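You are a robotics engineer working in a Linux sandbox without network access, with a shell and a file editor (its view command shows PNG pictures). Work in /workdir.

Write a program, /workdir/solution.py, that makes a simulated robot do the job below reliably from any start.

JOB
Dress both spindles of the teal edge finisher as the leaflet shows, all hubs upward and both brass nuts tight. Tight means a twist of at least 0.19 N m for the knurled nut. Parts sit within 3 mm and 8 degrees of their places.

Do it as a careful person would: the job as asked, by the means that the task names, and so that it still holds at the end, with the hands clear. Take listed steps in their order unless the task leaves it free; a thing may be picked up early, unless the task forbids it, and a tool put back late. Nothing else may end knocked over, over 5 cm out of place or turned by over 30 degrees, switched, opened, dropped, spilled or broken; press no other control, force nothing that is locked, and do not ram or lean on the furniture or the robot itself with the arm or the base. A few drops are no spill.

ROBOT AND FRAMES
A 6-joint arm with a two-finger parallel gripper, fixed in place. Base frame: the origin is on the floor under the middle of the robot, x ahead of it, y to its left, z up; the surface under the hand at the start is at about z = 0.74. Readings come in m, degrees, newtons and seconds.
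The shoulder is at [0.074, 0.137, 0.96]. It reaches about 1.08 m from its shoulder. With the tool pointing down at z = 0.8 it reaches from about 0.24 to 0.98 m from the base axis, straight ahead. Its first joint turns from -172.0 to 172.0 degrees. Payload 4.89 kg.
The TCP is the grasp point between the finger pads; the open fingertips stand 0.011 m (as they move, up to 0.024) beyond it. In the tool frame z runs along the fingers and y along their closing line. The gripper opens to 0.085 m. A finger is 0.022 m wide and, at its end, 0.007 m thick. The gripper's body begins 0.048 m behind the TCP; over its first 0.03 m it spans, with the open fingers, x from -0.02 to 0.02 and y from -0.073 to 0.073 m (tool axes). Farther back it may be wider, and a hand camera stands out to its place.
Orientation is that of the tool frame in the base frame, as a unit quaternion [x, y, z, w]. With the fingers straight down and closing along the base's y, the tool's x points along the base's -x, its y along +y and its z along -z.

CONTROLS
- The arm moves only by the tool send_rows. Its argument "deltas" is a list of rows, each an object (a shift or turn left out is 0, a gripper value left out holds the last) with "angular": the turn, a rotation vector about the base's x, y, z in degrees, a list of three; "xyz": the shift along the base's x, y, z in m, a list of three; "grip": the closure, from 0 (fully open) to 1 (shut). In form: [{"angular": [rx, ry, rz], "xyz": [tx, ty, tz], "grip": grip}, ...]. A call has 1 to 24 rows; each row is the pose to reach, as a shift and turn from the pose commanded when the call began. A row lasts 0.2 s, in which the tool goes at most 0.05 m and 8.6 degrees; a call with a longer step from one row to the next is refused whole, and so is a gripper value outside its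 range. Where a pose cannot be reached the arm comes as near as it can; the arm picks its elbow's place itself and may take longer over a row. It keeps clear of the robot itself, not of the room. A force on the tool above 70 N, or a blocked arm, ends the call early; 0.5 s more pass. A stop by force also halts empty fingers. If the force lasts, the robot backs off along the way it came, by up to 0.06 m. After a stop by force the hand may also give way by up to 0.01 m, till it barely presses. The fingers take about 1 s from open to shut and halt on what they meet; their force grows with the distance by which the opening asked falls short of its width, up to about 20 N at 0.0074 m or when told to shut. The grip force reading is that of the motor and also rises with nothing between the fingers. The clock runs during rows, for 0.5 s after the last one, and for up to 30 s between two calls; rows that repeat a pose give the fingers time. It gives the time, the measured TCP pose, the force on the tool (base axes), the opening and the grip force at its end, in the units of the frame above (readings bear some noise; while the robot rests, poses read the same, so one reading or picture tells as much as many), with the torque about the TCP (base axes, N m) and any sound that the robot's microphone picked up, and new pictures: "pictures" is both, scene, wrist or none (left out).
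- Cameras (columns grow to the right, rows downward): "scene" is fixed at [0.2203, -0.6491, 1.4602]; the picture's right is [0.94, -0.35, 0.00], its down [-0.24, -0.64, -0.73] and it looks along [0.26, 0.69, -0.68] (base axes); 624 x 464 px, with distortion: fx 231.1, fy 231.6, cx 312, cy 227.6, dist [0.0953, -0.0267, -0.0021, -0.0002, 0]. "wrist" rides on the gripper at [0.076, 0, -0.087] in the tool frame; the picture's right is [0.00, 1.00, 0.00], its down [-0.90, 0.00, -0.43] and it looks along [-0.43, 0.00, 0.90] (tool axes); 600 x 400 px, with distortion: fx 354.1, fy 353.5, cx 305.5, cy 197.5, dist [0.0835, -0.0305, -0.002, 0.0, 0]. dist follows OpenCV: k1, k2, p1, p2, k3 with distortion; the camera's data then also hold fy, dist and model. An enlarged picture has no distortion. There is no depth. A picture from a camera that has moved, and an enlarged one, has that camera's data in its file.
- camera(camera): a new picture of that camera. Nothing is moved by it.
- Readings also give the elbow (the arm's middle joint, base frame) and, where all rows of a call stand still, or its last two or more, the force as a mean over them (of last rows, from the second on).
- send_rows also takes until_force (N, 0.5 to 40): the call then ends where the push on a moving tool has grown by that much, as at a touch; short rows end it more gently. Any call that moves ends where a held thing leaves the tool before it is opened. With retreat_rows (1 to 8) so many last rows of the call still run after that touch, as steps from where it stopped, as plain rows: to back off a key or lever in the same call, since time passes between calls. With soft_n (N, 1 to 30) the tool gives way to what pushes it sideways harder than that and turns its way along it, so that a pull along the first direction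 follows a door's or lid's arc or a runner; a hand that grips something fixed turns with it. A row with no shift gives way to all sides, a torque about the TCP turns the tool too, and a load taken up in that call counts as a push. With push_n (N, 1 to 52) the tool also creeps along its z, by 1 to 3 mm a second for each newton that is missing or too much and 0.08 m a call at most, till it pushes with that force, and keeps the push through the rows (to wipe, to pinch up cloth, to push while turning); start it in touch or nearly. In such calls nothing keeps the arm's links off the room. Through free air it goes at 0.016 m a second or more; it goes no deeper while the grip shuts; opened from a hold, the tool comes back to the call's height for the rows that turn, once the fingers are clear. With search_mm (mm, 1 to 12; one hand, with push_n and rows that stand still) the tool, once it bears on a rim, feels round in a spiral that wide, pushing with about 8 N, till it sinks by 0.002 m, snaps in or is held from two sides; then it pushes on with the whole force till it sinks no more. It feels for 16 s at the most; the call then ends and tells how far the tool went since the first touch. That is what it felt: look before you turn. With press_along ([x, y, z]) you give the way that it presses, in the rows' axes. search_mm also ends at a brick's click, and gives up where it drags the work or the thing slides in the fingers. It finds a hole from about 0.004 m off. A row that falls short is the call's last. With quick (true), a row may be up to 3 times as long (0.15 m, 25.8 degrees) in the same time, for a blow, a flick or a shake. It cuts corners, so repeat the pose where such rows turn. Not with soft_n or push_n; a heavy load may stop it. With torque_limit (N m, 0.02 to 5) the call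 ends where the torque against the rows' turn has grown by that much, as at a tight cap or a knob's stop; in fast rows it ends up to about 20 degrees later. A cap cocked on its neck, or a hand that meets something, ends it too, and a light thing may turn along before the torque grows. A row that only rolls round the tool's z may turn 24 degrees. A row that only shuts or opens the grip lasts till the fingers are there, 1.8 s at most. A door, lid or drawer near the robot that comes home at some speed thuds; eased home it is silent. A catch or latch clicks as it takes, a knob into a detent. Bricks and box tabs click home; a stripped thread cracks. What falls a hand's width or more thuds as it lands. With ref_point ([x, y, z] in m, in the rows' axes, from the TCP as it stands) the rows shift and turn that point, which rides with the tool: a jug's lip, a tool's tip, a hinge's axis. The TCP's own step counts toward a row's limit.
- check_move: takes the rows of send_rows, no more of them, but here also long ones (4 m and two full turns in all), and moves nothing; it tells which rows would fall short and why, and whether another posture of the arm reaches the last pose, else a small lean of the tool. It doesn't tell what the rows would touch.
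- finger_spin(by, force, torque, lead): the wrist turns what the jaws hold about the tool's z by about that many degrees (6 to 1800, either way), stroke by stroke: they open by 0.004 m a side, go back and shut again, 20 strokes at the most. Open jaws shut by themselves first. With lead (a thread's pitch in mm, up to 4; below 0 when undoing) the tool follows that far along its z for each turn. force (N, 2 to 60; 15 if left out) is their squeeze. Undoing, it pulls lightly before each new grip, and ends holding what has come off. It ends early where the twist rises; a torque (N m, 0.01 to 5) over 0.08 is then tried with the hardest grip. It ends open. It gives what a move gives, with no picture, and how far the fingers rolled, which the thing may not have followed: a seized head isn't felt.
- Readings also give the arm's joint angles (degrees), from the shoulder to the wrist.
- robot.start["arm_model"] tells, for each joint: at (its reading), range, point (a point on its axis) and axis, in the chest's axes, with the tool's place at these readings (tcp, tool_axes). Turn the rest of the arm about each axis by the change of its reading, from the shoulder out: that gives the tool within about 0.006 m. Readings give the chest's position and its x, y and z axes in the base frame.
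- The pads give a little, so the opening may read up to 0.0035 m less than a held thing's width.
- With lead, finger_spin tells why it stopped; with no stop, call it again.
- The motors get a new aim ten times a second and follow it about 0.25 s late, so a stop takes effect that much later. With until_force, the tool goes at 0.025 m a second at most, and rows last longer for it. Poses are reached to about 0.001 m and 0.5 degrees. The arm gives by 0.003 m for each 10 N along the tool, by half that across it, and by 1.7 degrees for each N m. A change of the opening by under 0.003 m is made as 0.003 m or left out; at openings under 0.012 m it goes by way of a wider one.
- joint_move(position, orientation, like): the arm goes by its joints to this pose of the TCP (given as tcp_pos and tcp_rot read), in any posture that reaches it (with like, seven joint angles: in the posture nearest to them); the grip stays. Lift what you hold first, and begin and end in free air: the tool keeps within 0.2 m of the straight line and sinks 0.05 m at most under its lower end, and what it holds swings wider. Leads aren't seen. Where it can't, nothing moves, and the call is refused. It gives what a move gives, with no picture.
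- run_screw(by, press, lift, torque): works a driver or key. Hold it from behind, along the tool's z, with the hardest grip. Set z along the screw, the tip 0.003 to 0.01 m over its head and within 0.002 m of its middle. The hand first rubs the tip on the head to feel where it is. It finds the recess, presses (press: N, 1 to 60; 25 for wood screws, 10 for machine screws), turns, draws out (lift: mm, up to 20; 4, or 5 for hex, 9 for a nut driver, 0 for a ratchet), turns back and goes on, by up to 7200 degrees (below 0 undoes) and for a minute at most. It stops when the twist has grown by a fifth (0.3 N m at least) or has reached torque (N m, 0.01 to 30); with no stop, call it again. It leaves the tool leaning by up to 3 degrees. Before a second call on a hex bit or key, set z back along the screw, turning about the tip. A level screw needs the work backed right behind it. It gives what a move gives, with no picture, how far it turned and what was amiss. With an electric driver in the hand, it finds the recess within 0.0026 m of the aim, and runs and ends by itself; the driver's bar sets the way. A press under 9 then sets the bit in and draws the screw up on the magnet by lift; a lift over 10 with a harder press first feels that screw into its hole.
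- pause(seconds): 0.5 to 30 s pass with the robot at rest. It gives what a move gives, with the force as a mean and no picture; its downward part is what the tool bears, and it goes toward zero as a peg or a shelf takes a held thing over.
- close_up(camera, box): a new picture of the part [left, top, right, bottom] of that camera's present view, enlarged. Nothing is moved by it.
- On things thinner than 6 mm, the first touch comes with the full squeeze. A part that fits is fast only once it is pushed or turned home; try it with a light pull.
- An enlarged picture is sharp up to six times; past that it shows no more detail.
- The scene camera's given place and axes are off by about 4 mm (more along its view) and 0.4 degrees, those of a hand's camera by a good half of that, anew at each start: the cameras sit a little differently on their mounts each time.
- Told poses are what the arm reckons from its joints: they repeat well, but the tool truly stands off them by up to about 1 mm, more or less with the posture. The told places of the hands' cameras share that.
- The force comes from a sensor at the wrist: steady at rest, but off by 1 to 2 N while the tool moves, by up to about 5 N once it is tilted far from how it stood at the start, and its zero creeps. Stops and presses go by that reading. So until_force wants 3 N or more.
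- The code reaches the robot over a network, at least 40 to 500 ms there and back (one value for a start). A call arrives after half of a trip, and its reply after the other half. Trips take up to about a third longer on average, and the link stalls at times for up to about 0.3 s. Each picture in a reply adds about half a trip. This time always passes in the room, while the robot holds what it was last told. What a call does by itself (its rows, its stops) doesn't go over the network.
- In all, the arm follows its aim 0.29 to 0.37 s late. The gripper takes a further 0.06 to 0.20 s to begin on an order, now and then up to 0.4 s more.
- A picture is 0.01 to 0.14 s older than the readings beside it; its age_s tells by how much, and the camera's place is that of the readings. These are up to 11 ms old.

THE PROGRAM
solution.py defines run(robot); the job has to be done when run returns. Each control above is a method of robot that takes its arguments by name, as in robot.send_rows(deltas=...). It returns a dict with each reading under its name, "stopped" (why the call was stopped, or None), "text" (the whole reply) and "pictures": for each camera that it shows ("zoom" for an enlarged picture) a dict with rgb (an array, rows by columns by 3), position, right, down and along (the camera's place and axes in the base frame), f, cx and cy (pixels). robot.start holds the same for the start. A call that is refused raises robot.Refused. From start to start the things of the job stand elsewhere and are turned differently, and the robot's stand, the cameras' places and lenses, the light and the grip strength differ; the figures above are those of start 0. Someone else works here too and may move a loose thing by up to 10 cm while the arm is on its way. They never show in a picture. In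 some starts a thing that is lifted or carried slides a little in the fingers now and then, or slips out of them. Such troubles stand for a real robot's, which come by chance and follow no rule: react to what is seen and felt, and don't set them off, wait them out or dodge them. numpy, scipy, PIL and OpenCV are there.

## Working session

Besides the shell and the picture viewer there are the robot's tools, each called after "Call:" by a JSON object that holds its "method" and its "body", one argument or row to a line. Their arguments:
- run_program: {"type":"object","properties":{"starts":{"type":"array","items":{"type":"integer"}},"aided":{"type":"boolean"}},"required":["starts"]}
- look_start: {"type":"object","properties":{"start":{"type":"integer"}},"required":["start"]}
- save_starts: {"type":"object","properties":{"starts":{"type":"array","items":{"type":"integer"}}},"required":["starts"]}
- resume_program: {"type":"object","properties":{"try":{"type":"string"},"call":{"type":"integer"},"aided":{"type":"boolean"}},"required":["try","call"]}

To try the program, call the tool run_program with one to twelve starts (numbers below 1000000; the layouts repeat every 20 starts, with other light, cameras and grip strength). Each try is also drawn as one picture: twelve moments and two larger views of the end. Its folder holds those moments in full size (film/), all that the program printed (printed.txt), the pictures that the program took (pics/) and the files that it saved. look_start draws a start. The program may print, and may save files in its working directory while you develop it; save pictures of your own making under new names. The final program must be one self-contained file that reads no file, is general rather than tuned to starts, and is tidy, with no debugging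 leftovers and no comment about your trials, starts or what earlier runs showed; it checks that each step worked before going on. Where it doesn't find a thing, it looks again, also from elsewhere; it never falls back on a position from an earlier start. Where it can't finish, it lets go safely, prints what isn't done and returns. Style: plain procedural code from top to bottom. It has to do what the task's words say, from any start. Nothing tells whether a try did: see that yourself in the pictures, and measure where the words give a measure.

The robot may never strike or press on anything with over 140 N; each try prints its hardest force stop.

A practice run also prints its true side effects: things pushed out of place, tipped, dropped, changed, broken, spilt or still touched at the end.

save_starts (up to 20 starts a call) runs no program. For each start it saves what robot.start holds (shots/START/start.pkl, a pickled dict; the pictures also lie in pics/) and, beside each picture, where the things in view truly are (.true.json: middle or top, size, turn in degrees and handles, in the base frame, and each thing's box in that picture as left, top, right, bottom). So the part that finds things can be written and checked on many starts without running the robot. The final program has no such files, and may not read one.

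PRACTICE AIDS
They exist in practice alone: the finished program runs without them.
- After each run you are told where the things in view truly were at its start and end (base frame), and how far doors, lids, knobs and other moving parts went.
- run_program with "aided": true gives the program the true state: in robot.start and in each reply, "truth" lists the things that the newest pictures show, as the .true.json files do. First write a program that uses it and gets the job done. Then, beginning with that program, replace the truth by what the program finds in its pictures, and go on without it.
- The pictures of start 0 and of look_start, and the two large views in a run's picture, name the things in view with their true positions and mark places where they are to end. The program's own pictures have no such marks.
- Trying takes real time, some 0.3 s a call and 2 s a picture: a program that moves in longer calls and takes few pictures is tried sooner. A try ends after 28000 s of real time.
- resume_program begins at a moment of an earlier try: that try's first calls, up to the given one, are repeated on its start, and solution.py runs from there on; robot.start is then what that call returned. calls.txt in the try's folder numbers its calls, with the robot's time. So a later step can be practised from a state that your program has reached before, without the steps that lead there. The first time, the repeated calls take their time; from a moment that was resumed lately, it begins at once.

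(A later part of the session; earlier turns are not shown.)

Call:
{"method": "run_program", "body": {
  "starts": [5101,5103,5106,5109,5110,5111,5112,5118],
  "aided": true
}}

```text
start 5101: the program ran to its end; ended at 1616 s after 775 calls; force stops 0; side effects: fin spacer on the floor; picture: runs/043_start5101/film.png
truly, at the start (base frame, m): steel flange middle [0.544, 0.061, 0.747], turned 3.0 degrees; bristle wheel middle [0.694, 0.087, 0.755], turned -20.0 degrees; grooved burnisher middle [0.584, 0.305, 0.754], turned -106.0 degrees; steel flange middle [0.47, -0.588, 0.747], turned 153.0 degrees; cotton wheel middle [0.859, -0.47, 0.754], turned -92.0 degrees; felt wheel middle [0.382, -0.141, 0.753], turned 101.0 degrees; spacer middle [0.845, -0.33, 0.746], turned -22.0 degrees; knurled nut middle [0.362, 0.109, 0.748], turned -161.0 degrees; knurled nut middle [0.522, -0.5, 0.748], turned 139.0 degrees
truly, at the end (base frame, m): bristle wheel middle [0.617, -0.075, 0.831], turned -151.0 degrees; grooved burnisher middle [0.617, -0.075, 0.86], turned -152.0 degrees; cotton wheel middle [0.617, -0.225, 0.83], turned -151.0 degrees; felt wheel middle [0.617, -0.225, 0.857], turned 30.0 degrees; knurled nut middle [0.362, 0.109, 0.748], turned -161.0 degrees; knurled nut middle [0.522, -0.5, 0.748], turned 139.0 degrees
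<62> DROPPED flange spindle (0.617, -0.075, 0.809, 0)
<87> DROPPED flange spindle (0.617, -0.075, 0.809, 0) (0.434, -0.278, 0.747, 0)
<130>SLIP <202> DROPPED bristle wheel top (0.727, -0.344, 0.755, 180)
<269>SLIP <342> DROPPED burnisher spindle (0.617, -0.075, 0.86, 0)
<384> DROPPED cotton wheel edge (0.704, -0.097, 0.789, 56)
<475> DROPPED felt wheel top (0.708, -0.301, 0.779, 41)
<566> DROPPED spacer wheel
<687> no spacer is to be seen
<770> no spacer is to be seen
<775> Stopped: the spacer could not be fitted on the right spindle
<775> Not done: spacer (right), nut (left), nut (right)

start 5103: the program ran to its end; ended at 1922 s after 860 calls; force stops 0; side effects: fin nut was dropped, not set down; fin flange was dropped, not set down; picture: runs/043_start5103/film.png
truly, at the start (base frame, m): steel flange middle [0.666, 0.318, 0.747], turned -108.0 degrees; bristle wheel middle [0.785, 0.298, 0.755], turned -163.0 degrees; grooved burnisher middle [0.604, 0.152, 0.754], turned 39.0 degrees; steel flange middle [0.538, -0.311, 0.747], turned 62.0 degrees; cotton wheel middle [0.763, -0.287, 0.754], turned -15.0 degrees; felt wheel middle [0.93, -0.043, 0.753], turned 32.0 degrees; spacer middle [0.549, -0.18, 0.746], turned -146.0 degrees; knurled nut middle [0.801, 0.196, 0.748], turned 12.0 degrees; knurled nut middle [0.621, -0.144, 0.748], turned 138.0 degrees
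truly, at the end (base frame, m): bristle wheel middle [0.767, 0.025, 0.831], turned -30.0 degrees; grooved burnisher middle [0.767, 0.024, 0.86], turned 30.0 degrees; cotton wheel middle [0.767, -0.126, 0.83], turned -90.0 degrees; felt wheel middle [0.767, -0.125, 0.857], turned 30.0 degrees; spacer middle [0.767, -0.125, 0.876], turned -150.0 degrees; knurled nut middle [0.767, 0.025, 0.882], turned 68.0 degrees
<61> DROPPED flange top (0.78, -0.172, 0.797, 0)
<155> DROPPED flange spindle (0.767, 0.025, 0.809, 0) (0.767, -0.126, 0.809, 0)
<179> DROPPED bristle wheel edge (0.566, -0.164, 0.757, 177)
<274> DROPPED burnisher spindle (0.767, 0.025, 0.86, 0)
<300> DROPPED cotton wheel wheel (0.931, -0.104, 0.768, 17)
<392> DROPPED felt wheel spindle (0.767, -0.125, 0.857, 0)
<422> DROPPED spacer spindle (0.767, -0.125, 0.876, 0)
<447> DROPPED nut spindle (0.801, 0.196, 0.748, 0)
<522> DROPPED nut top (0.767, 0.025, 0.882, 0) (0.84, -0.056, 0.757, 90)
<634> the nut could not be taken where it lay
<736> no nut is to be seen
<855> no nut is to be seen
<860> Stopped: the nut could not be fitted on the right spindle
<860> Not done: nut (right)

start 5106: the program ran to its end; ended at 2738 s after 1114 calls; force stops 0; side effects: fin nut on the floor; picture: runs/043_start5106/film.png
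truly, at the start (base frame, m): steel flange middle [0.643, -0.081, 0.747], turned -24.0 degrees; bristle wheel middle [0.865, 0.101, 0.755], turned 28.0 degrees; grooved burnisher middle [0.702, 0.121, 0.754], turned 145.0 degrees; steel flange middle [0.983, -0.216, 0.747], turned 140.0 degrees; cotton wheel middle [0.705, -0.518, 0.754], turned 160.0 degrees; felt wheel middle [0.637, -0.367, 0.753], turned 71.0 degrees; spacer middle [0.594, -0.211, 0.746], turned 38.0 degrees; knurled nut middle [0.833, 0.263, 0.748], turned -146.0 degrees; knurled nut middle [0.53, -0.388, 0.748], turned -62.0 degrees
truly, at the end (base frame, m): bristle wheel middle [0.767, -0.076, 0.831], turned 30.0 degrees; grooved burnisher middle [0.767, -0.076, 0.86], turned 150.0 degrees; cotton wheel middle [0.767, -0.225, 0.83], turned -90.0 degrees; felt wheel middle [0.767, -0.225, 0.857], turned 90.0 degrees; spacer middle [0.767, -0.225, 0.876], turned 150.0 degrees; knurled nut middle [0.767, -0.075, 0.882], turned -5.0 degrees
<63> DROPPED flange wheel (0.819, 0.117, 0.765, 0)
<153> DROPPED flange edge (0.606, -0.111, 0.747, 180) (0.767, -0.075, 0.809, 0)
<249> DROPPED bristle wheel wheel (0.754, -0.54, 0.771, 20)
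<343> DROPPED burnisher wheel (0.73, -0.571, 0.766, 40)
<422> the cotton wheel is not between the fingers
<455> DROPPED cotton wheel top (0.73, -0.165, 0.825, 27)
<554> DROPPED felt wheel top (0.834, 0.054, 0.753, 180)
<648> DROPPED spacer wheel (0.534, -0.169, 0.746, 180)
<720> DROPPED nut wheel (0.732, 0.074, 0.748, 180)
<819> DROPPED nut spindle (0.767, -0.075, 0.882, 0)
<916> the nut could not be taken where it lay
<1026> no nut is to be seen
<1109> no nut is to be seen
<1114> Stopped: the nut could not be fitted on the right spindle
<1114> Not done: nut (right)

start 5109: the program ran to its end; ended at 1668 s after 767 calls; force stops 0; side effects: none; picture: runs/043_start5109/film.png
truly, at the start (base frame, m): steel flange middle [0.586, -0.079, 0.747], turned 6.0 degrees; bristle wheel middle [0.589, 0.106, 0.755], turned 162.0 degrees; grooved burnisher middle [0.71, 0.09, 0.754], turned -39.0 degrees; steel flange middle [0.582, -0.438, 0.747], turned -97.0 degrees; cotton wheel middle [0.587, -0.209, 0.754], turned -9.0 degrees; felt wheel middle [0.779, -0.593, 0.753], turned 110.0 degrees; spacer middle [0.52, -0.355, 0.746], turned -162.0 degrees; knurled nut middle [0.719, 0.178, 0.748], turned 51.0 degrees; knurled nut middle [0.8, -0.327, 0.748], turned -83.0 degrees
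truly, at the end (base frame, m): steel flange middle [0.717, -0.225, 0.809], turned 90.0 degrees; bristle wheel middle [0.717, -0.075, 0.831], turned -150.0 degrees; grooved burnisher middle [0.717, -0.075, 0.86], turned -91.0 degrees; cotton wheel middle [0.729, -0.229, 0.9], turned -30.0 degrees; felt wheel middle [0.779, -0.593, 0.753], turned 110.0 degrees; spacer middle [0.52, -0.355, 0.746], turned -162.0 degrees; knurled nut middle [0.719, 0.178, 0.748], turned 51.0 degrees; knurled nut middle [0.8, -0.327, 0.748], turned -83.0 degrees
<63> DROPPED flange wheel (0.582, -0.255, 0.763, 0) (0.582, -0.438, 0.747, 0)
<115> the hand met something on its way down
<146> DROPPED flange edge (0.713, -0.459, 0.747, 180)
<243> DROPPED bristle wheel wheel (0.566, -0.262, 0.77, 19)
<334> DROPPED burnisher edge (0.589, -0.278, 0.763, 156)
<426> DROPPED cotton wheel spindle (0.729, -0.229, 0.9, 57)
<622> no cotton wheel is to be seen
<762> no cotton wheel is to be seen
<767> Stopped: the cotton wheel could not be fitted on the right spindle
<767> Not done: cotton wheel (right), felt wheel (right), spacer (right), nut (left), nut (right)

start 5110: the program ran to its end; ended at 2442 s after 1098 calls; force stops 0; side effects: none; picture: runs/043_start5110/film.png
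truly, at the start (base frame, m): steel flange middle [0.589, 0.324, 0.747], turned 151.0 degrees; bristle wheel middle [0.58, 0.1, 0.755], turned -97.0 degrees; grooved burnisher middle [0.665, 0.454, 0.754], turned -37.0 degrees; steel flange middle [0.598, -0.122, 0.747], turned 172.0 degrees; cotton wheel middle [0.695, -0.485, 0.754], turned -92.0 degrees; felt wheel middle [0.687, -0.295, 0.753], turned -97.0 degrees; spacer middle [0.57, -0.324, 0.746], turned 101.0 degrees; knurled nut middle [0.531, 0.219, 0.748], turned 48.0 degrees; knurled nut middle [0.583, -0.013, 0.748], turned -164.0 degrees
truly, at the end (base frame, m): bristle wheel middle [0.717, 0.075, 0.831], turned -89.0 degrees; grooved burnisher middle [0.717, 0.075, 0.86], turned 31.0 degrees; cotton wheel middle [0.717, -0.076, 0.83], turned -92.0 degrees; felt wheel middle [0.717, -0.076, 0.857], turned -90.0 degrees; spacer middle [0.717, -0.076, 0.876], turned -150.0 degrees; knurled nut middle [0.945, 0.131, 0.76], turned 77.0 degrees; knurled nut middle [0.717, 0.075, 0.882], turned 16.0 degrees; leaflet middle [0.934, 0.277, 0.873], turned -91.0 degrees
<63> DROPPED flange wheel (0.553, 0.041, 0.758, 29)
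<153> DROPPED flange spindle (0.717, 0.075, 0.809, 0) (0.718, -0.076, 0.885, 6)
<161> the hand met something on its way down
<205> DROPPED bristle wheel spindle (0.717, 0.075, 0.831, 0)
<232> DROPPED burnisher wheel (0.666, -0.539, 0.765, 35)
<323> DROPPED cotton wheel edge (0.624, -0.087, 0.782, 38)
<367>SLIP <434>SLIP <484> DROPPED felt wheel wheel (0.639, -0.002, 0.785, 60)
<545>SLIP <618> DROPPED spacer edge (0.64, 0.157, 0.746, 0)
<692> DROPPED nut spindle (0.764, 0.002, 0.798, 0)
<762>SLIP <812> DROPPED nut spindle (0.717, 0.075, 0.882, 0)
<992> no nut is to be seen
<1093> no nut is to be seen
<1098> Stopped: the nut could not be fitted on the right spindle
<1098> Not done: nut (right)

start 5111: the program ran to its end; ended at 2969 s after 1191 calls; force stops 0; side effects: fin mop was dropped, not set down; fin nut was dropped, not set down; fin flange was dropped, not set down; picture: runs/043_start5111/film.png
truly, at the start (base frame, m): steel flange middle [0.882, 0.302, 0.747], turned 141.0 degrees; bristle wheel middle [0.767, 0.247, 0.755], turned -107.0 degrees; grooved burnisher middle [0.57, -0.091, 0.754], turned 62.0 degrees; steel flange middle [0.704, -0.084, 0.747], turned 10.0 degrees; cotton wheel middle [0.923, -0.381, 0.754], turned -79.0 degrees; felt wheel middle [0.677, -0.346, 0.753], turned 47.0 degrees; spacer middle [0.648, -0.545, 0.746], turned -179.0 degrees; knurled nut middle [0.948, -0.103, 0.748], turned 6.0 degrees; knurled nut middle [0.72, -0.185, 0.748], turned -101.0 degrees
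truly, at the end (base frame, m): bristle wheel middle [0.817, -0.025, 0.831], turned -89.0 degrees; grooved burnisher middle [0.817, -0.025, 0.86], turned -90.0 degrees; cotton wheel middle [0.817, -0.175, 0.83], turned 150.0 degrees; felt wheel middle [0.817, -0.175, 0.857], turned -150.0 degrees; spacer middle [0.817, -0.175, 0.876], turned -150.0 degrees; knurled nut middle [0.817, -0.175, 0.891], turned 155.0 degrees; knurled nut middle [0.817, -0.025, 0.882], turned -78.0 degrees
<63> DROPPED flange wheel (0.658, -0.398, 0.757, 25)
<156> DROPPED flange spindle (0.817, -0.025, 0.809, 0) (0.964, -0.14, 0.747, 180)
<249>SLIP <292>SLIP <336>SLIP <408> DROPPED bristle wheel top (0.775, -0.095, 0.805, 0)
<456>SLIP <482> DROPPED burnisher spindle
<523> the burnisher could not be taken where it lay
<618> DROPPED cotton wheel edge (0.668, 0.003, 0.754, 180)
<660>SLIP <755> DROPPED felt wheel wheel (0.676, -0.208, 0.754, 176)
<800>SLIP <874> DROPPED spacer spindle
<918>SLIP <1011> DROPPED nut spindle (0.945, -0.099, 0.748, 0) (0.817, -0.025, 0.891, 0)
<1041>SLIP <1111> DROPPED nut edge (0.782, -0.292, 0.748, 180)
<1191> Both spindles are dressed and both nuts are tight.

start 5112: the program ran to its end; ended at 1443 s after 653 calls; force stops 0; side effects: fin burnisher on the floor; picture: runs/043_start5112/film.png
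truly, at the start (base frame, m): steel flange middle [0.612, 0.418, 0.747], turned 111.0 degrees; bristle wheel middle [0.621, -0.038, 0.755], turned 128.0 degrees; grooved burnisher middle [0.647, 0.132, 0.754], turned -132.0 degrees; steel flange middle [0.686, -0.271, 0.747], turned -83.0 degrees; cotton wheel middle [0.875, -0.38, 0.754], turned 126.0 degrees; felt wheel middle [0.891, -0.192, 0.753], turned 131.0 degrees; spacer middle [0.773, -0.228, 0.746], turned 114.0 degrees; knurled nut middle [0.569, 0.113, 0.748], turned 22.0 degrees; knurled nut middle [0.585, -0.359, 0.748], turned 157.0 degrees
truly, at the end (base frame, m): steel flange middle [0.767, -0.075, 0.809], turned -30.0 degrees; bristle wheel middle [0.767, 0.075, 0.831], turned 148.0 degrees; cotton wheel middle [0.875, -0.38, 0.754], turned 126.0 degrees; felt wheel middle [0.891, -0.192, 0.753], turned 131.0 degrees; spacer middle [0.773, -0.228, 0.746], turned 114.0 degrees; knurled nut middle [0.569, 0.113, 0.748], turned 22.0 degrees; knurled nut middle [0.585, -0.359, 0.748], turned 157.0 degrees; leaflet middle [0.946, 0.321, 0.873], turned -85.0 degrees
<51> the flange is not between the fingers
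<79> DROPPED flange top (0.806, -0.116, 0.797, 0)
<122>SLIP <201> DROPPED flange spindle (0.568, -0.067, 0.751, 164) (0.767, 0.075, 0.809, 0)
<297> DROPPED bristle wheel spindle (0.767, 0.075, 0.831, 0)
<322> DROPPED burnisher spindle
<502> no burnisher is to be seen
<648> no burnisher is to be seen
<653> Stopped: the burnisher could not be fitted on the left spindle
<653> Not done: burnisher (left), cotton wheel (right), felt wheel (right), spacer (right), nut (left), nut (right)

start 5118: the program ran to its end; ended at 1913 s after 758 calls; force stops 0; side effects: fin flange was dropped, not set down; fin nut was dropped, not set down; picture: runs/043_start5118/film.png
truly, at the start (base frame, m): steel flange middle [0.531, -0.055, 0.747], turned 23.0 degrees; bristle wheel middle [0.591, 0.293, 0.755], turned -144.0 degrees; grooved burnisher middle [0.795, -0.017, 0.754], turned -175.0 degrees; steel flange middle [0.495, 0.126, 0.747], turned -64.0 degrees; cotton wheel middle [0.493, -0.222, 0.754], turned -158.0 degrees; felt wheel middle [0.787, -0.15, 0.753], turned 3.0 degrees; spacer middle [0.635, -0.38, 0.746], turned 53.0 degrees; knurled nut middle [0.7, 0.327, 0.748], turned -92.0 degrees; knurled nut middle [0.882, -0.074, 0.748], turned -158.0 degrees
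truly, at the end (base frame, m): bristle wheel middle [0.667, 0.075, 0.831], turned -152.0 degrees; grooved burnisher middle [0.667, 0.075, 0.86], turned -151.0 degrees; cotton wheel middle [0.667, -0.075, 0.83], turned -148.0 degrees; felt wheel middle [0.667, -0.076, 0.857], turned 31.0 degrees; spacer middle [0.667, -0.076, 0.876], turned -30.0 degrees; knurled nut middle [0.667, 0.075, 0.882], turned -94.0 degrees; knurled nut middle [0.667, -0.075, 0.891], turned -104.0 degrees
<64> DROPPED flange wheel (0.751, -0.107, 0.756, 25)
<128> the flange could not be taken where it lay
<175> DROPPED flange top (0.709, -0.032, 0.797, 0) (0.667, 0.075, 0.809, 0)
<218>SLIP <292> DROPPED bristle wheel spindle (0.667, 0.075, 0.831, 0)
<317> DROPPED burnisher spindle (0.667, 0.075, 0.86, 0)
<342> DROPPED cotton wheel spindle (0.667, -0.075, 0.83, 0)
<367> DROPPED felt wheel spindle (0.667, -0.076, 0.857, 0)
<391> DROPPED spacer edge (0.697, -0.269, 0.746, 180)
<463> DROPPED nut edge (0.631, -0.228, 0.748, 180)
<501>SLIP <566>SLIP <617> the grip shut on nothing
<649> the nut is stuck
<701> DROPPED nut edge (0.667, 0.075, 0.882, 0) (0.462, 0.031, 0.748, 0)
<758> Both spindles are dressed and both nuts are tight.
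```

```bash
cd /workdir; show(){ n=$(grep -n "$2" $1 | tail -1 | cut -d: -f1); tail -n +$n $1 | grep -v "truth\|best_outline\|fit_outline\|free_spots" | awk '/plan_grasp/{if(p)next; p=1; print; next}{p=0; print}' | cut -c1-200 | sed 's/T=.*w=/w=/' | grep "$4" | head -$3; }; show runs/043_start5109/log.txt "DROPPED cotton" 14 "fit_pose\|DROP"; echo; show runs/043_start5106/log.txt "DROPPED nut" 14 "fit_pose\|DROP\|plan_\|w=0.0 "; echo;  awk '/\[58[0-9]\]/{p=1} p' runs/043_start5118/log.txt | grep -v "truth\|fit_outline\|free_spots" | cut -c1-200 | sed 's/T=.*w=/w=/' | head -60
```

```text
Trying: DROPPED cotton wheel spindle (0.729, -0.229, 0.9, 57)
  [460] fit_pose (cotton wheel) -> (0.1536, [0.7277, -0.0909, 0.8742], [-0.1094, 0.2979, -0.9483])
  [469] fit_pose (cotton wheel) -> (0.1790, [0.7282, -0.1985, 0.8293], [0.3391, -0.2975, 0.8925])
  [478] fit_pose (cotton wheel) -> (0.1001, [0.77, -0.0866, 0.7989], [0.2423, 0.67, -0.7017])
  [487] fit_pose (cotton wheel) -> (0.0965, [0.7787, -0.3252, 0.7867], [-0.1908, 0.7731, 0.6049])
  [496] fit_pose (cotton wheel) -> (0.1094, [0.7394, -0.0258, 0.7757], [0.5963, -0.1377, -0.7908])
  [505] fit_pose (cotton wheel) -> (0.1233, [0.7733, -0.3317, 0.7853], [0.0628, 0.456, 0.8878])
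  [514] fit_pose (cotton wheel) -> (0.1806, [0.7283, -0.2295, 0.7683], [-0.3135, 0.1604, 0.936])
  [523] fit_pose (cotton wheel) -> (0.0605, [0.8179, -0.2169, 0.7647], [-0.4049, 0.102, -0.9086])
  [555] fit_pose (cotton wheel) -> (0.1515, [0.7327, -0.0972, 0.8746], [0.1398, -0.1936, -0.9711])
  [564] fit_pose (cotton wheel) -> (0.1845, [0.7298, -0.2005, 0.8299], [0.2618, -0.1981, 0.9446])
  [573] fit_pose (cotton wheel) -> (0.1125, [0.7672, -0.0895, 0.7904], [0.0295, 0.6531, -0.7567])
  [582] fit_pose (cotton wheel) -> (0.1149, [0.7381, -0.0315, 0.7912], [-0.5733, 0.3831, -0.7243])
  [656] fit_pose (cotton wheel) -> (0.1536, [0.7324, -0.094, 0.8738], [0.1449, 0.0364, -0.9888])

Trying: DROPPED nut spindle (0.767, -0.075, 0.882, 0)
  [853] fit_pose (nut) -> (0.2879, [0.7705, -0.2234, 0.8541], [-0.273, 0.1176, 0.9548])
  [862] fit_pose (nut) -> (0.6875, [0.7671, -0.075, 0.8811], [0.0209, -0.0166, 0.9996])
  [871] fit_pose (nut) -> (0.2388, [0.7472, -0.2173, 0.9047], [0.2627, -0.1593, 0.9516])
  [880] fit_pose (nut) -> (0.6912, [0.767, -0.0751, 0.8808], [0.0221, -0.0059, 0.9997])
  [889] fit_pose (nut) -> (0.2426, [0.7664, -0.2252, 0.8851], [-0.0852, -0.009, -0.9963])
  [898] fit_pose (nut) -> (0.1769, [0.7607, -0.2017, 0.8331], [-0.1656, -0.0245, -0.9859])
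  [907] fit_pose (nut) -> (0.1865, [0.7313, -0.2746, 0.7687], [0.34, 0.2943, 0.8932])
  [916] fit_pose (nut) -> (0.2654, [0.7695, -0.2003, 0.8271], [-0.0579, -0.0036, 0.9983])
  [916] plan_grasp () -> (3385.0000, ([0.7695, -0.2003, 0.8457, -15.7636, 0.0, 0.0], 0.0340, 0.0460, 0.0080, [0.0, 0.0], (0.0000, 0), True))
  [930] fit_pose (nut) -> (0.2283, [0.7498, -0.2405, 0.8297], [-0.4302, 0.2491, 0.8677])
  [959] fit_pose (nut) -> (0.6865, [0.767, -0.0751, 0.8813], [0.0096, -0.0022, 1.0])
  [968] fit_pose (nut) -> (0.2414, [0.7471, -0.2167, 0.9045], [0.2346, -0.2048, 0.9503])
  [977] fit_pose (nut) -> (0.1161, [0.7514, -0.1981, 0.844], [-0.1046, -0.387, 0.9161])
```

```bash
cd /workdir; ls; ls dev; cat dev/build.sh; wc -l dev/main.py; diff dev/main.py dev/main_v7.py && echo same
```

```text
dev
pics
runs
shots
solution.py
start0
003_zoom.png
004_zoom.png
005_zoom.png
006_zoom.png
007_zoom.png
011_zoom.png
012_zoom.png
a.png
b.png
build.sh
cal.pkl
cal.py
det.py
ed.py
exp1.py
exp10.py
exp11.py
exp12.py
exp2.py
exp3.py
exp4.py
exp5.py
exp6.py
exp7.py
exp8.py
exp9.py
expbase.py
exph.py
geo.py
hooks.py
layouts.pkl
leaf.png
lib0.py
m_scene0.png
m_scene1.png
m_wrist0.png
m_wrist1.png
main.py
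main_tmp.py
main_v1.py
main_v2.py
main_v3.py
main_v4.py
main_v5.py
main_v6.py
main_v7.py
margins.py
mont.py
o101.png
o107.png
odd.py
pics.py
resume.py
sheet.py
slips.py
sp.png
spins.sh
stats.py
t1.py
t10.py
t11.py
t12.py
t13.py
t14.py
t15.py
t16.py
t17.py
t18.py
t19.py
t2.py
t20.py
t21.py
t22.py
t23.py
t24.py
t25.py
t26.py
t27.py
t28.py
t3.py
t4.py
t5.py
t6.py
t7.py
t8.py
t9.py
#!/bin/sh
cd /workdir
if [ "$1" = final ]; then cp dev/main.py solution.py; else cat dev/main.py dev/hooks.py > solution.py; fi
python3 -c "import ast;ast.parse(open('solution.py').read())" && wc -l solution.py
1248 dev/main.py
same
```

```bash
cd /workdir; sed -n 1,420p dev/main.py
```

```text
"""Dresses both spindles of the edge finisher as its leaflet shows.

Lengths are in m and angles in degrees, in the base frame. The hand's pose is
[x, y, z, yaw, tilt, bank]: at yaw 0 the fingers close along y and the camera is on the
robot's side; a positive tilt points the fingers ahead, a positive bank to the left.
"""
import re
from collections import namedtuple
from itertools import combinations, product
from types import SimpleNamespace

import cv2
import numpy as np
from scipy.ndimage import gaussian_filter1d, maximum_filter1d
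from scipy.optimize import least_squares, minimize
from scipy.spatial.transform import Rotation

# radius, disc: of the widest piece; hub: radius where it is gripped;
# grip: height of the fingertips over the part's underside.
Part = namedtuple('Part', 'radius disc hub height grip colour')
PARTS = {
    'flange': Part(0.024, 0.004, 0.014, 0.014, 0.0055, 'steel'),
    'bristle wheel': Part(0.050, 0.018, 0.018, 0.030, 0.0195, 'dark'),
    'burnisher': Part(0.024, 0.028, 0.024, 0.028, 0.0120, 'red'),
    'cotton wheel': Part(0.050, 0.016, 0.018, 0.028, 0.0175, 'yellow'),
    'felt wheel': Part(0.045, 0.014, 0.018, 0.026, 0.0155, 'white'),
    'spacer': Part(0.013, 0.012, 0.013, 0.012, 0.0015, 'blue'),
    'nut': Part(0.017, 0.016, 0.017, 0.016, 0.0030, 'yellow'),
}
STEPS = [('flange', 'left'), ('flange', 'right'), ('bristle wheel', 'left'), ('burnisher', 'left'),
         ('cotton wheel', 'right'), ('felt wheel', 'right'), ('spacer', 'right'),
         ('nut', 'left'), ('nut', 'right')]
HEX_BORE, ROUND_BORE = 0.00635, 0.005235    # from the middle to the wall
BOSS_RADIUS, BOSS_HEIGHT = 0.0105, 0.005    # of the boss on a nut's underside
NUT_TWIST, NUT_PITCH = 0.25, 1.5            # N m, mm

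# width: of what is gripped; slack: how much too high the hand may stop; slide: a shift before the fingers close;
# rest: tilt and bank for setting the part down; level: whether it then stands upright.
Grasp = namedtuple('Grasp', 'pose width opening slack slide rest level')

# The finisher; heights are over the table.
HOUSING_HALF = np.array([0.060, 0.138])
HOUSING_TOP, COLLAR_LEVEL, FIRST_SEAT = 0.050, 0.0525, 0.062
COLLAR_RADIUS, TIP_RADIUS, SPINDLE_GAP = 0.0238, 0.00396, 0.150
TIP = {'left': 0.149, 'right': 0.157}
THREAD, NUT_LEAD_IN = 0.019, 0.0055         # how far under the tip the hexagon begins, and a nut first rests

# The robot.
FULL_OPENING, PALM = 0.0852, 0.048
SHOULDER = np.array([0.06, 0.0, 0.96])
ARM_LENGTH, ARM_FOLDED, ARM_OFFSET, WRIST_LINK, HAND_LENGTH = 0.805, 0.320, 0.127, 0.100, 0.242
CARRY, HIGH, SURVEY = 0.225, 0.295, 0.380   # heights of the TCP over the table
TILTS = (-62, -45, -30, -20, -10, 0, 10, 20, 27, 33, 39, 45, 56)
PINCH_BANK, PINCH_OPENING = 52, 0.040       # for taking a wheel by its edge
COLLISION = 3000                            # the cost of a pose at which the hand would meet something
UP = np.array([0.0, 0.0, 1.0])

# The map of the table, and colours against the table's own:
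# log brightness, log red/green, log blue/green, spread of brightness, spread of hue.
CELL = 0.002
CORNER = np.array([0.2, -0.8])
GRID = CORNER + CELL * np.stack(np.mgrid[0:520, 0:750], -1)
COLOURS = {
    'table': (0.0, 0.0, 0.0, 0.25, 0.025),
    'steel': (-0.1, -0.07, 0.12, 0.3, 0.04),
    'white': (0.3, -0.03, 0.07, 0.08, 0.03),
    'dark': (-1.1, 0.06, 0.05, 0.3, 0.07),
    'yellow': (-0.3, 0.15, -0.8, 0.4, 0.2),
    'red': (-0.85, 0.36, 0.0, 0.3, 0.12),
    'blue': (-0.5, -0.4, 0.62, 0.4, 0.17),
    'teal': (-0.35, -0.64, 0.15, 0.4, 0.14),
    'wood': (0.0, 0.2, -0.17, 0.3, 0.07),
}


class Setback(Exception):
    """A step did not work."""


class Missing(Setback):
    """A whole search did not turn up a part."""


# ---------------------------------------------------------------- moving

def altered(record, **changes):
    return SimpleNamespace(**{**vars(record), **changes})


def pose_at(xy, z, yaw, tilt=0, bank=0):
    return np.array([xy[0], xy[1], z, yaw, tilt, bank], float)


def orientation(yaw, tilt=0, bank=0):
    return Rotation.from_euler('ZYX', [yaw, 180 - tilt, -bank], degrees=True)


def direction(angle):
    return np.stack([np.cos(np.radians(angle)), np.sin(np.radians(angle))], -1)


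def unit(vector):
    return vector / np.linalg.norm(vector)


def wrap(angle, period):
    return (angle + period / 2) % period - period / 2


def bearing(xy):
    return np.degrees(np.arctan2(xy[1] - SHOULDER[1], xy[0] - SHOULDER[0]))


def finger_reach(opening):
    """How far the fingertips stand beyond the TCP."""
    return np.interp(opening, [0, 0.013, 0.0255, 0.0384, 0.0516, 0.0684, 0.0852],
                     [0.0243, 0.0247, 0.0243, 0.0233, 0.0211, 0.0173, 0.0113])


def wrist_joint(pose):
    """Where the forearm ends at this pose, and how far that is from the shoulder."""
    axis = orientation(*pose[3:]).apply([0, 0, 1])
    centre = pose[:3] - HAND_LENGTH * axis - SHOULDER
    swing = np.arcsin(ARM_OFFSET / max(np.hypot(*centre[:2]), ARM_OFFSET))
    sideways = np.r_[direction(np.degrees(np.arctan2(centre[1], centre[0]) - swing) + 90), 0]
    joint = centre + WRIST_LINK * unit(np.cross(sideways, axis))
    return SHOULDER + joint, np.linalg.norm(joint - ARM_OFFSET * sideways)


def in_reach(pose):
    return wrist_joint(pose)[1] < ARM_LENGTH


def take_over_pose(job):
    """Takes the measured pose for the commanded one."""
    job.rotation = Rotation.from_quat(job.reading['tcp_rot'])
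    yaw, pitch, bank = (job.rotation * orientation(0).inv()).as_euler('ZYX', degrees=True)
    rough = job.reading['joint angles'][0] - job.reading['joint angles'][-1]
    job.pose = np.r_[job.reading['tcp_pos'], rough + wrap(yaw - rough, 360), -pitch, bank]


def move(job, goal, step=0.04, touch=None):
    """Goes straight to a pose. Returns False if a touch of so many newtons ended the move."""
    start, way = job.pose, goal - job.pose
    count = int(np.ceil(max(np.linalg.norm(way[:3]) / step, np.linalg.norm(way[3:]) / 7, 1)))
    poses = [*np.linspace(start, goal, count + 1)[1:], goal]
    guard = {'until_force': touch} if touch else {}
    for first in range(0, len(poses), 24):
        batch = poses[first:first + 24]
        rows = [{'xyz': (pose[:3] - job.pose[:3]).tolist(),
                 'angular': (orientation(*pose[3:]) * job.rotation.inv()).as_rotvec(degrees=True).tolist()}
                for pose in batch]
        job.reading = job.robot.send_rows(deltas=rows, **guard)
        job.pose = batch[-1]
        reached, stopped = np.array(job.reading['tcp_pos']), job.reading['stopped']
        touched = bool(touch and stopped and 'as much as was asked' in stopped)
        if touched:
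            job.pose = start + way * ((reached - start[:3]) @ way[:3]) / (way[:3] @ way[:3])
        elif stopped or np.linalg.norm(reached - job.pose[:3]) > 0.005:
            take_over_pose(job)
            raise Setback(stopped or 'the arm fell short of a pose')
        job.rotation = orientation(*job.pose[3:])
        if touched:
            return False
    return True


def move_to_height(job, z, **how):
    return move(job, np.r_[job.pose[:2], z, job.pose[3:]], **how)


def rise(job):
    if job.pose[2] < job.table + job.carry - 0.001:
        move_to_height(job, job.table + job.carry, step=0.025)


def pulled_into_reach(pose):
    pose = pose.copy()
    while not in_reach(pose) and np.linalg.norm(pose[:2] - SHOULDER[:2]) > 0.4:
        pose[:2] -= 0.005 * direction(bearing(pose))
    return pose


def overhead(job, pose):
    return np.r_[pose[:2], job.table + job.carry, pose[3:]]


def travel(job, pose):
    """Goes over a pose at carrying height; with the hand upright where the direct way is out of reach."""
    goal = overhead(job, pose)
    if not all(in_reach(waypoint) for waypoint in np.linspace(job.pose, goal, 12)[1:-1]):
        for end in (job.pose, goal):
            move(job, pulled_into_reach(pose_at(end, end[2], end[3])))
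    move(job, goal)


def set_opening(job, opening):
    closure = float(np.clip(1 - opening / FULL_OPENING, 0, 1))
    job.reading = job.robot.send_rows(deltas=[{'grip': closure}])


def holds(job, width):
    return -0.005 < job.reading['gripper_width'] - width < 0.012 and job.reading['grasp_force'] > 5


# ---------------------------------------------------------------- the hand's camera

def as_view(picture):
    return SimpleNamespace(
        rgb=picture['rgb'].astype(np.float32), position=np.array(picture['position']),
        axes=np.array([picture['right'], picture['down'], picture['along']]),
        focal=np.array([picture['f'], picture.get('fy', picture['f'])]),
        centre=np.array([picture['cx'], picture['cy']]), dist=picture.get('dist', np.zeros(5)))


def corrected(view, error):
    """The view with its camera shifted and turned, in its own axes, by the mount's error."""
    return altered(view, position=view.position + error[:3] @ view.axes,
                   axes=Rotation.from_rotvec(error[3:]).as_matrix() @ view.axes)


def project(view, points):
    local = (points - view.position) @ view.axes.T
    x, y = local[..., 0] / local[..., 2], local[..., 1] / local[..., 2]
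    k1, k2, p1, p2, k3 = view.dist
    r2 = x * x + y * y
    radial = 1 + r2 * (k1 + r2 * (k2 + r2 * k3))
    return view.centre + view.focal * np.stack([x * radial + 2 * p1 * x * y + p2 * (r2 + 2 * x * x),
                                                y * radial + 2 * p2 * x * y + p1 * (r2 + 2 * y * y)], -1)


def sample(view, points):
    """The picture's colours at a grid of points in the room."""
    pixels = np.clip(project(view, points), -1, 9999).astype(np.float32)
    return cv2.remap(view.rgb, pixels[..., 0], pixels[..., 1], cv2.INTER_LINEAR, borderMode=cv2.BORDER_REPLICATE)


def along_sight(view, point, z):
    """The point at height z that the camera sees in the same place."""
    return view.position + (point - view.position) * (z - view.position[2]) / (point[2] - view.position[2])


def wide_picture(job):
    return job.robot.camera(camera='wrist')['pictures']['wrist']


def close_view(job, point, radius):
    """An enlarged picture of what lies within that radius of a point."""
    tool = Rotation.from_quat(job.reading['tcp_rot'])
    camera = corrected(altered(job.camera, position=job.reading['tcp_pos'] + tool.apply(job.camera.position),
                               axes=tool.apply(job.camera.axes)), job.camera_error)
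    size = np.array(camera.rgb.shape[1::-1])
    half = size / size[1] * np.clip(camera.focal[0] * radius / np.linalg.norm(point - camera.position), 34, 190)
    middle = np.clip(project(camera, point), half, size - half)
    box = [int(edge) for edge in np.r_[middle - half, middle + half]]
    return corrected(as_view(job.robot.close_up(camera='wrist', box=box)['pictures']['zoom']), job.camera_error)


# ---------------------------------------------------------------- outlines in enlarged pictures

def circle(radius):
    normals = direction(np.arange(0, 360, 6))
    return SimpleNamespace(points=radius * normals, normals=normals, spins=[0])


def hexagon(apothem):
    """A hexagon with a corner on its x axis."""
    angles = np.repeat(np.arange(30, 360, 60), 9)
    along = np.tile(np.linspace(-0.45, 0.45, 9), 6)[:, None]
    return SimpleNamespace(points=apothem * (direction(angles) + along * direction(angles + 90)),
                           normals=direction(angles), spins=np.arange(-30, 30, 4))


def bore(kind):
    return circle(ROUND_BORE) if kind == 'nut' else hexagon(HEX_BORE)


def in_room(face, flat, origin=1):
    """Puts flat points on a face [x, y, z, yaw, pitch, spin]; with origin 0, flat directions."""
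    axes = Rotation.from_euler('ZYZ', face[3:], degrees=True).as_matrix()
    return origin * face[:3] + flat @ axes[:, :2].T


def edge_map(image, blur):
    """For each pixel a complex number: how clear an edge is there, up to 1, at twice its normal's angle."""
    dx, dy = np.gradient(cv2.GaussianBlur(np.sqrt(image + 4), (0, 0), blur), axis=(0, 1))
    energy = (dx * dx + dy * dy).sum(2)
    return ((dx + 1j * dy) ** 2).sum(2) / (energy + 6 * np.median(energy) + 1e-5)


def search_outline(view, outline, face, reach):
    """Slides and spins an outline within a face's plane. Returns the best face and its match, up to 1."""
    pixel = 0.00015
    slack = int(reach / pixel)
    half = slack + int(np.linalg.norm(outline.points, axis=1).max() / pixel) + 2
    image = sample(view, in_room(face, pixel * np.stack(np.mgrid[-half:half + 1, -half:half + 1], -1)))
    edges, best, best_match = edge_map(image, 1.3), face, -1
    for spin in outline.spins:
        turn = complex(*direction(spin))
        match = np.zeros((2 * slack + 1, 2 * slack + 1))
        for point, normal in zip(outline.points @ [1, 1j] * turn / pixel, outline.normals @ [1, 1j] * turn):
            i, j = half - slack + round(point.real), half - slack + round(point.imag)
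            match += (edges[i:i + 2 * slack + 1, j:j + 2 * slack + 1] / normal ** 2).real / len(outline.points)
        if match.max() > best_match:
            shift = pixel * (np.array(np.unravel_index(match.argmax(), match.shape)) - slack)
            best, best_match = np.r_[in_room(face, shift), face[3:5], face[5] + spin], match.max()
    return best, best_match


def best_outline(view, outline, reach, faces):
    return max((search_outline(view, outline, face, reach) for face in faces), key=lambda found: found[1])


def fit_outline(view, outline, face, rise_by=0.0, pitch_by=0.0):
    """Fits an outline to the edges near it; its height and pitch may change by about so much.

    Returns the face and the share of the outline that lies on an edge.
    """
    freedom = np.array([0.01, 0.01, rise_by, 0, pitch_by, 20 * (len(outline.spins) > 1)])
    tangents = outline.normals @ [[0, 1], [-1, 0]]
    guess, change = face, np.zeros(6)
    for span in (0.0009, 0.0006, 0.0004):
        points, normals, along = in_room(face, outline.points), *(
            in_room(face, flat, 0) for flat in (outline.normals, tangents))
        steps = np.arange(-span - 0.0003, span + 0.0003, 0.00002)
        lines = points[:, None] + normals[:, None] * steps[:, None]
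        profile = sum(sample(view, lines + shift * along[:, None]) for shift in np.linspace(-4e-4, 4e-4, 7))
        slope = np.linalg.norm(gaussian_filter1d(profile, 4, axis=1, order=1), axis=2)
        crests = slope * (slope == maximum_filter1d(slope, 7, axis=1)) * (abs(steps) <= span)
        outermost = ((crests >= 0.4 * crests.max(1)[:, None]) * np.arange(len(steps))).argmax(1)
        found = project(view, lines[np.arange(len(lines)), outermost])
        across = (project(view, points + 1e-4 * along) - project(view, points)) @ [[0, 1], [-1, 0]]
        across /= np.linalg.norm(across, axis=1)[:, None]

        def misfit(trial):
            model = project(view, in_room(guess + freedom * trial, outline.points))
            return np.r_[((model - found) * across).sum(1), trial]

        solution = least_squares(misfit, change, loss='cauchy', f_scale=1.0)
        change = solution.x
        face = guess + freedom * change
    tolerance = max(1.3, 0.00015 * view.focal[0] / np.linalg.norm(face[:3] - view.position))
    return face, np.mean(abs(solution.fun[:-6]) < tolerance)


def measure_flat(job, entry, reach):
    """Looks for a listed part's bore from above and renews its entry. Returns whether it lies flat there."""
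    top, outline = np.r_[entry.xy, entry.floor + PARTS[entry.kind].height], bore(entry.kind)
    view = close_view(job, top, reach + 0.009)
    face, match = search_outline(view, outline, np.r_[top, 0, 0, 0], reach)
    face, share = fit_outline(view, outline, face)
    if match < 0.55 or share < 0.6:
        return False
    entry.xy, entry.spin = face[:2], face[5]
    return True


# ---------------------------------------------------------------- the pose of a part that has fallen

def cylinders(kind):
    """A part's cylinders as (radius, lower end, upper end) about its middle, the widest first."""
    part = PARTS[kind]
    bottom, top = -part.height / 2, part.height / 2
    if kind == 'nut':
        return [(part.radius, bottom + BOSS_HEIGHT, top), (BOSS_RADIUS, bottom, bottom + BOSS_HEIGHT)]
    if part.hub == part.radius:
        return [(part.radius, bottom, top)]
    return [(part.radius, bottom, bottom + part.disc), (part.hub, bottom + part.disc, top)]


def leaning(lean, towards):
    return np.r_[np.sin(np.radians(lean)) * direction(towards), np.cos(np.radians(lean))]


def resting_height(kind, axis):
    """How far a part's middle lies over its lowest point."""
    return max(radius * np.hypot(*axis[:2]) - end * axis[2] for radius, *ends in cylinders(kind) for end in ends)


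def visible_edges(kind, axis, sight):
    """Short strokes, about a part's middle, along the edges that show from the direction of sight."""
    facing, side = axis @ sight, unit(np.cross(axis, sight))
    front, face = np.cross(side, axis), np.copysign(PARTS[kind].height / 2, facing)
    around = direction(np.interp(range(41), [0, 2, 14, 16, 40], [-90, -90, 90, 90, 450]))
    depth = np.interp(range(41), [0, 2, 14, 16], [0, 1, 1, 0])
    widest, *disc_ends = cylinders(kind)[0]
    strokes = []
    for radius, low, high in [*cylinders(kind), (ROUND_BORE if kind == 'nut' else 1.05 * HEX_BORE, face, face)]:
        level = low + (high - low) * (depth if facing < 0 else 1 - depth)
        to_disc = (np.mean(disc_ends) - level) / facing
        passes = np.linalg.norm(radius * around + np.outer(to_disc, [front @ sight, 0]), axis=1)
        shown = (to_disc < 0) | (passes > widest - 1e-4)
        line = radius * around @ [front, side] + np.outer(level, axis)
        strokes.append(np.stack([line[:-1], line[1:]], 1)[shown[:-1] & shown[1:]])
    return np.concatenate(strokes)


def edge_match(views, kind, middles, axis):
    """How well a part fits the views' edges at each of some nearby places; parallel lines count for nothing."""
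    middle, total = middles.mean(0), 0
    for view in views:
        ends = project(view, middle + visible_edges(kind, axis, unit(view.position - middle)))
        strokes = (ends[:, 1] - ends[:, 0]) @ [1j, 1]
        weights, normals = np.sqrt(abs(strokes)), -np.exp(2j * np.angle(strokes))
        template = weights * (normals - np.average(normals, weights=weights)) / weights.sum()
        pixels = ends.mean(1) + (project(view, middles) - project(view, middle))[:, None]
        edges = cv2.remap(view.edges, pixels.astype(np.float32), None, cv2.INTER_LINEAR)
        total = total + edges[..., 0] @ template.real + edges[..., 1] @ template.imag
    return total / len(views)


def fit_pose(views, kind, xy, floors):
    """Tries every lean on these floors near a place and refines the best. Returns match, middle and axis."""
    places = np.r_[xy, 0] + 0.002 * np.mgrid[-12:13, -12:13, :1].reshape(3, -1).T
    guesses = []
    for lean in range(0, 181, 10):
        for towards in np.linspace(0, 360, int(36 * np.sin(np.radians(lean))) + 1, endpoint=False):
            for floor in floors:
                middles = places + (floor + resting_height(kind, leaning(lean, towards))) * UP
                match = edge_match(views, kind, middles, leaning(lean, towards))
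```

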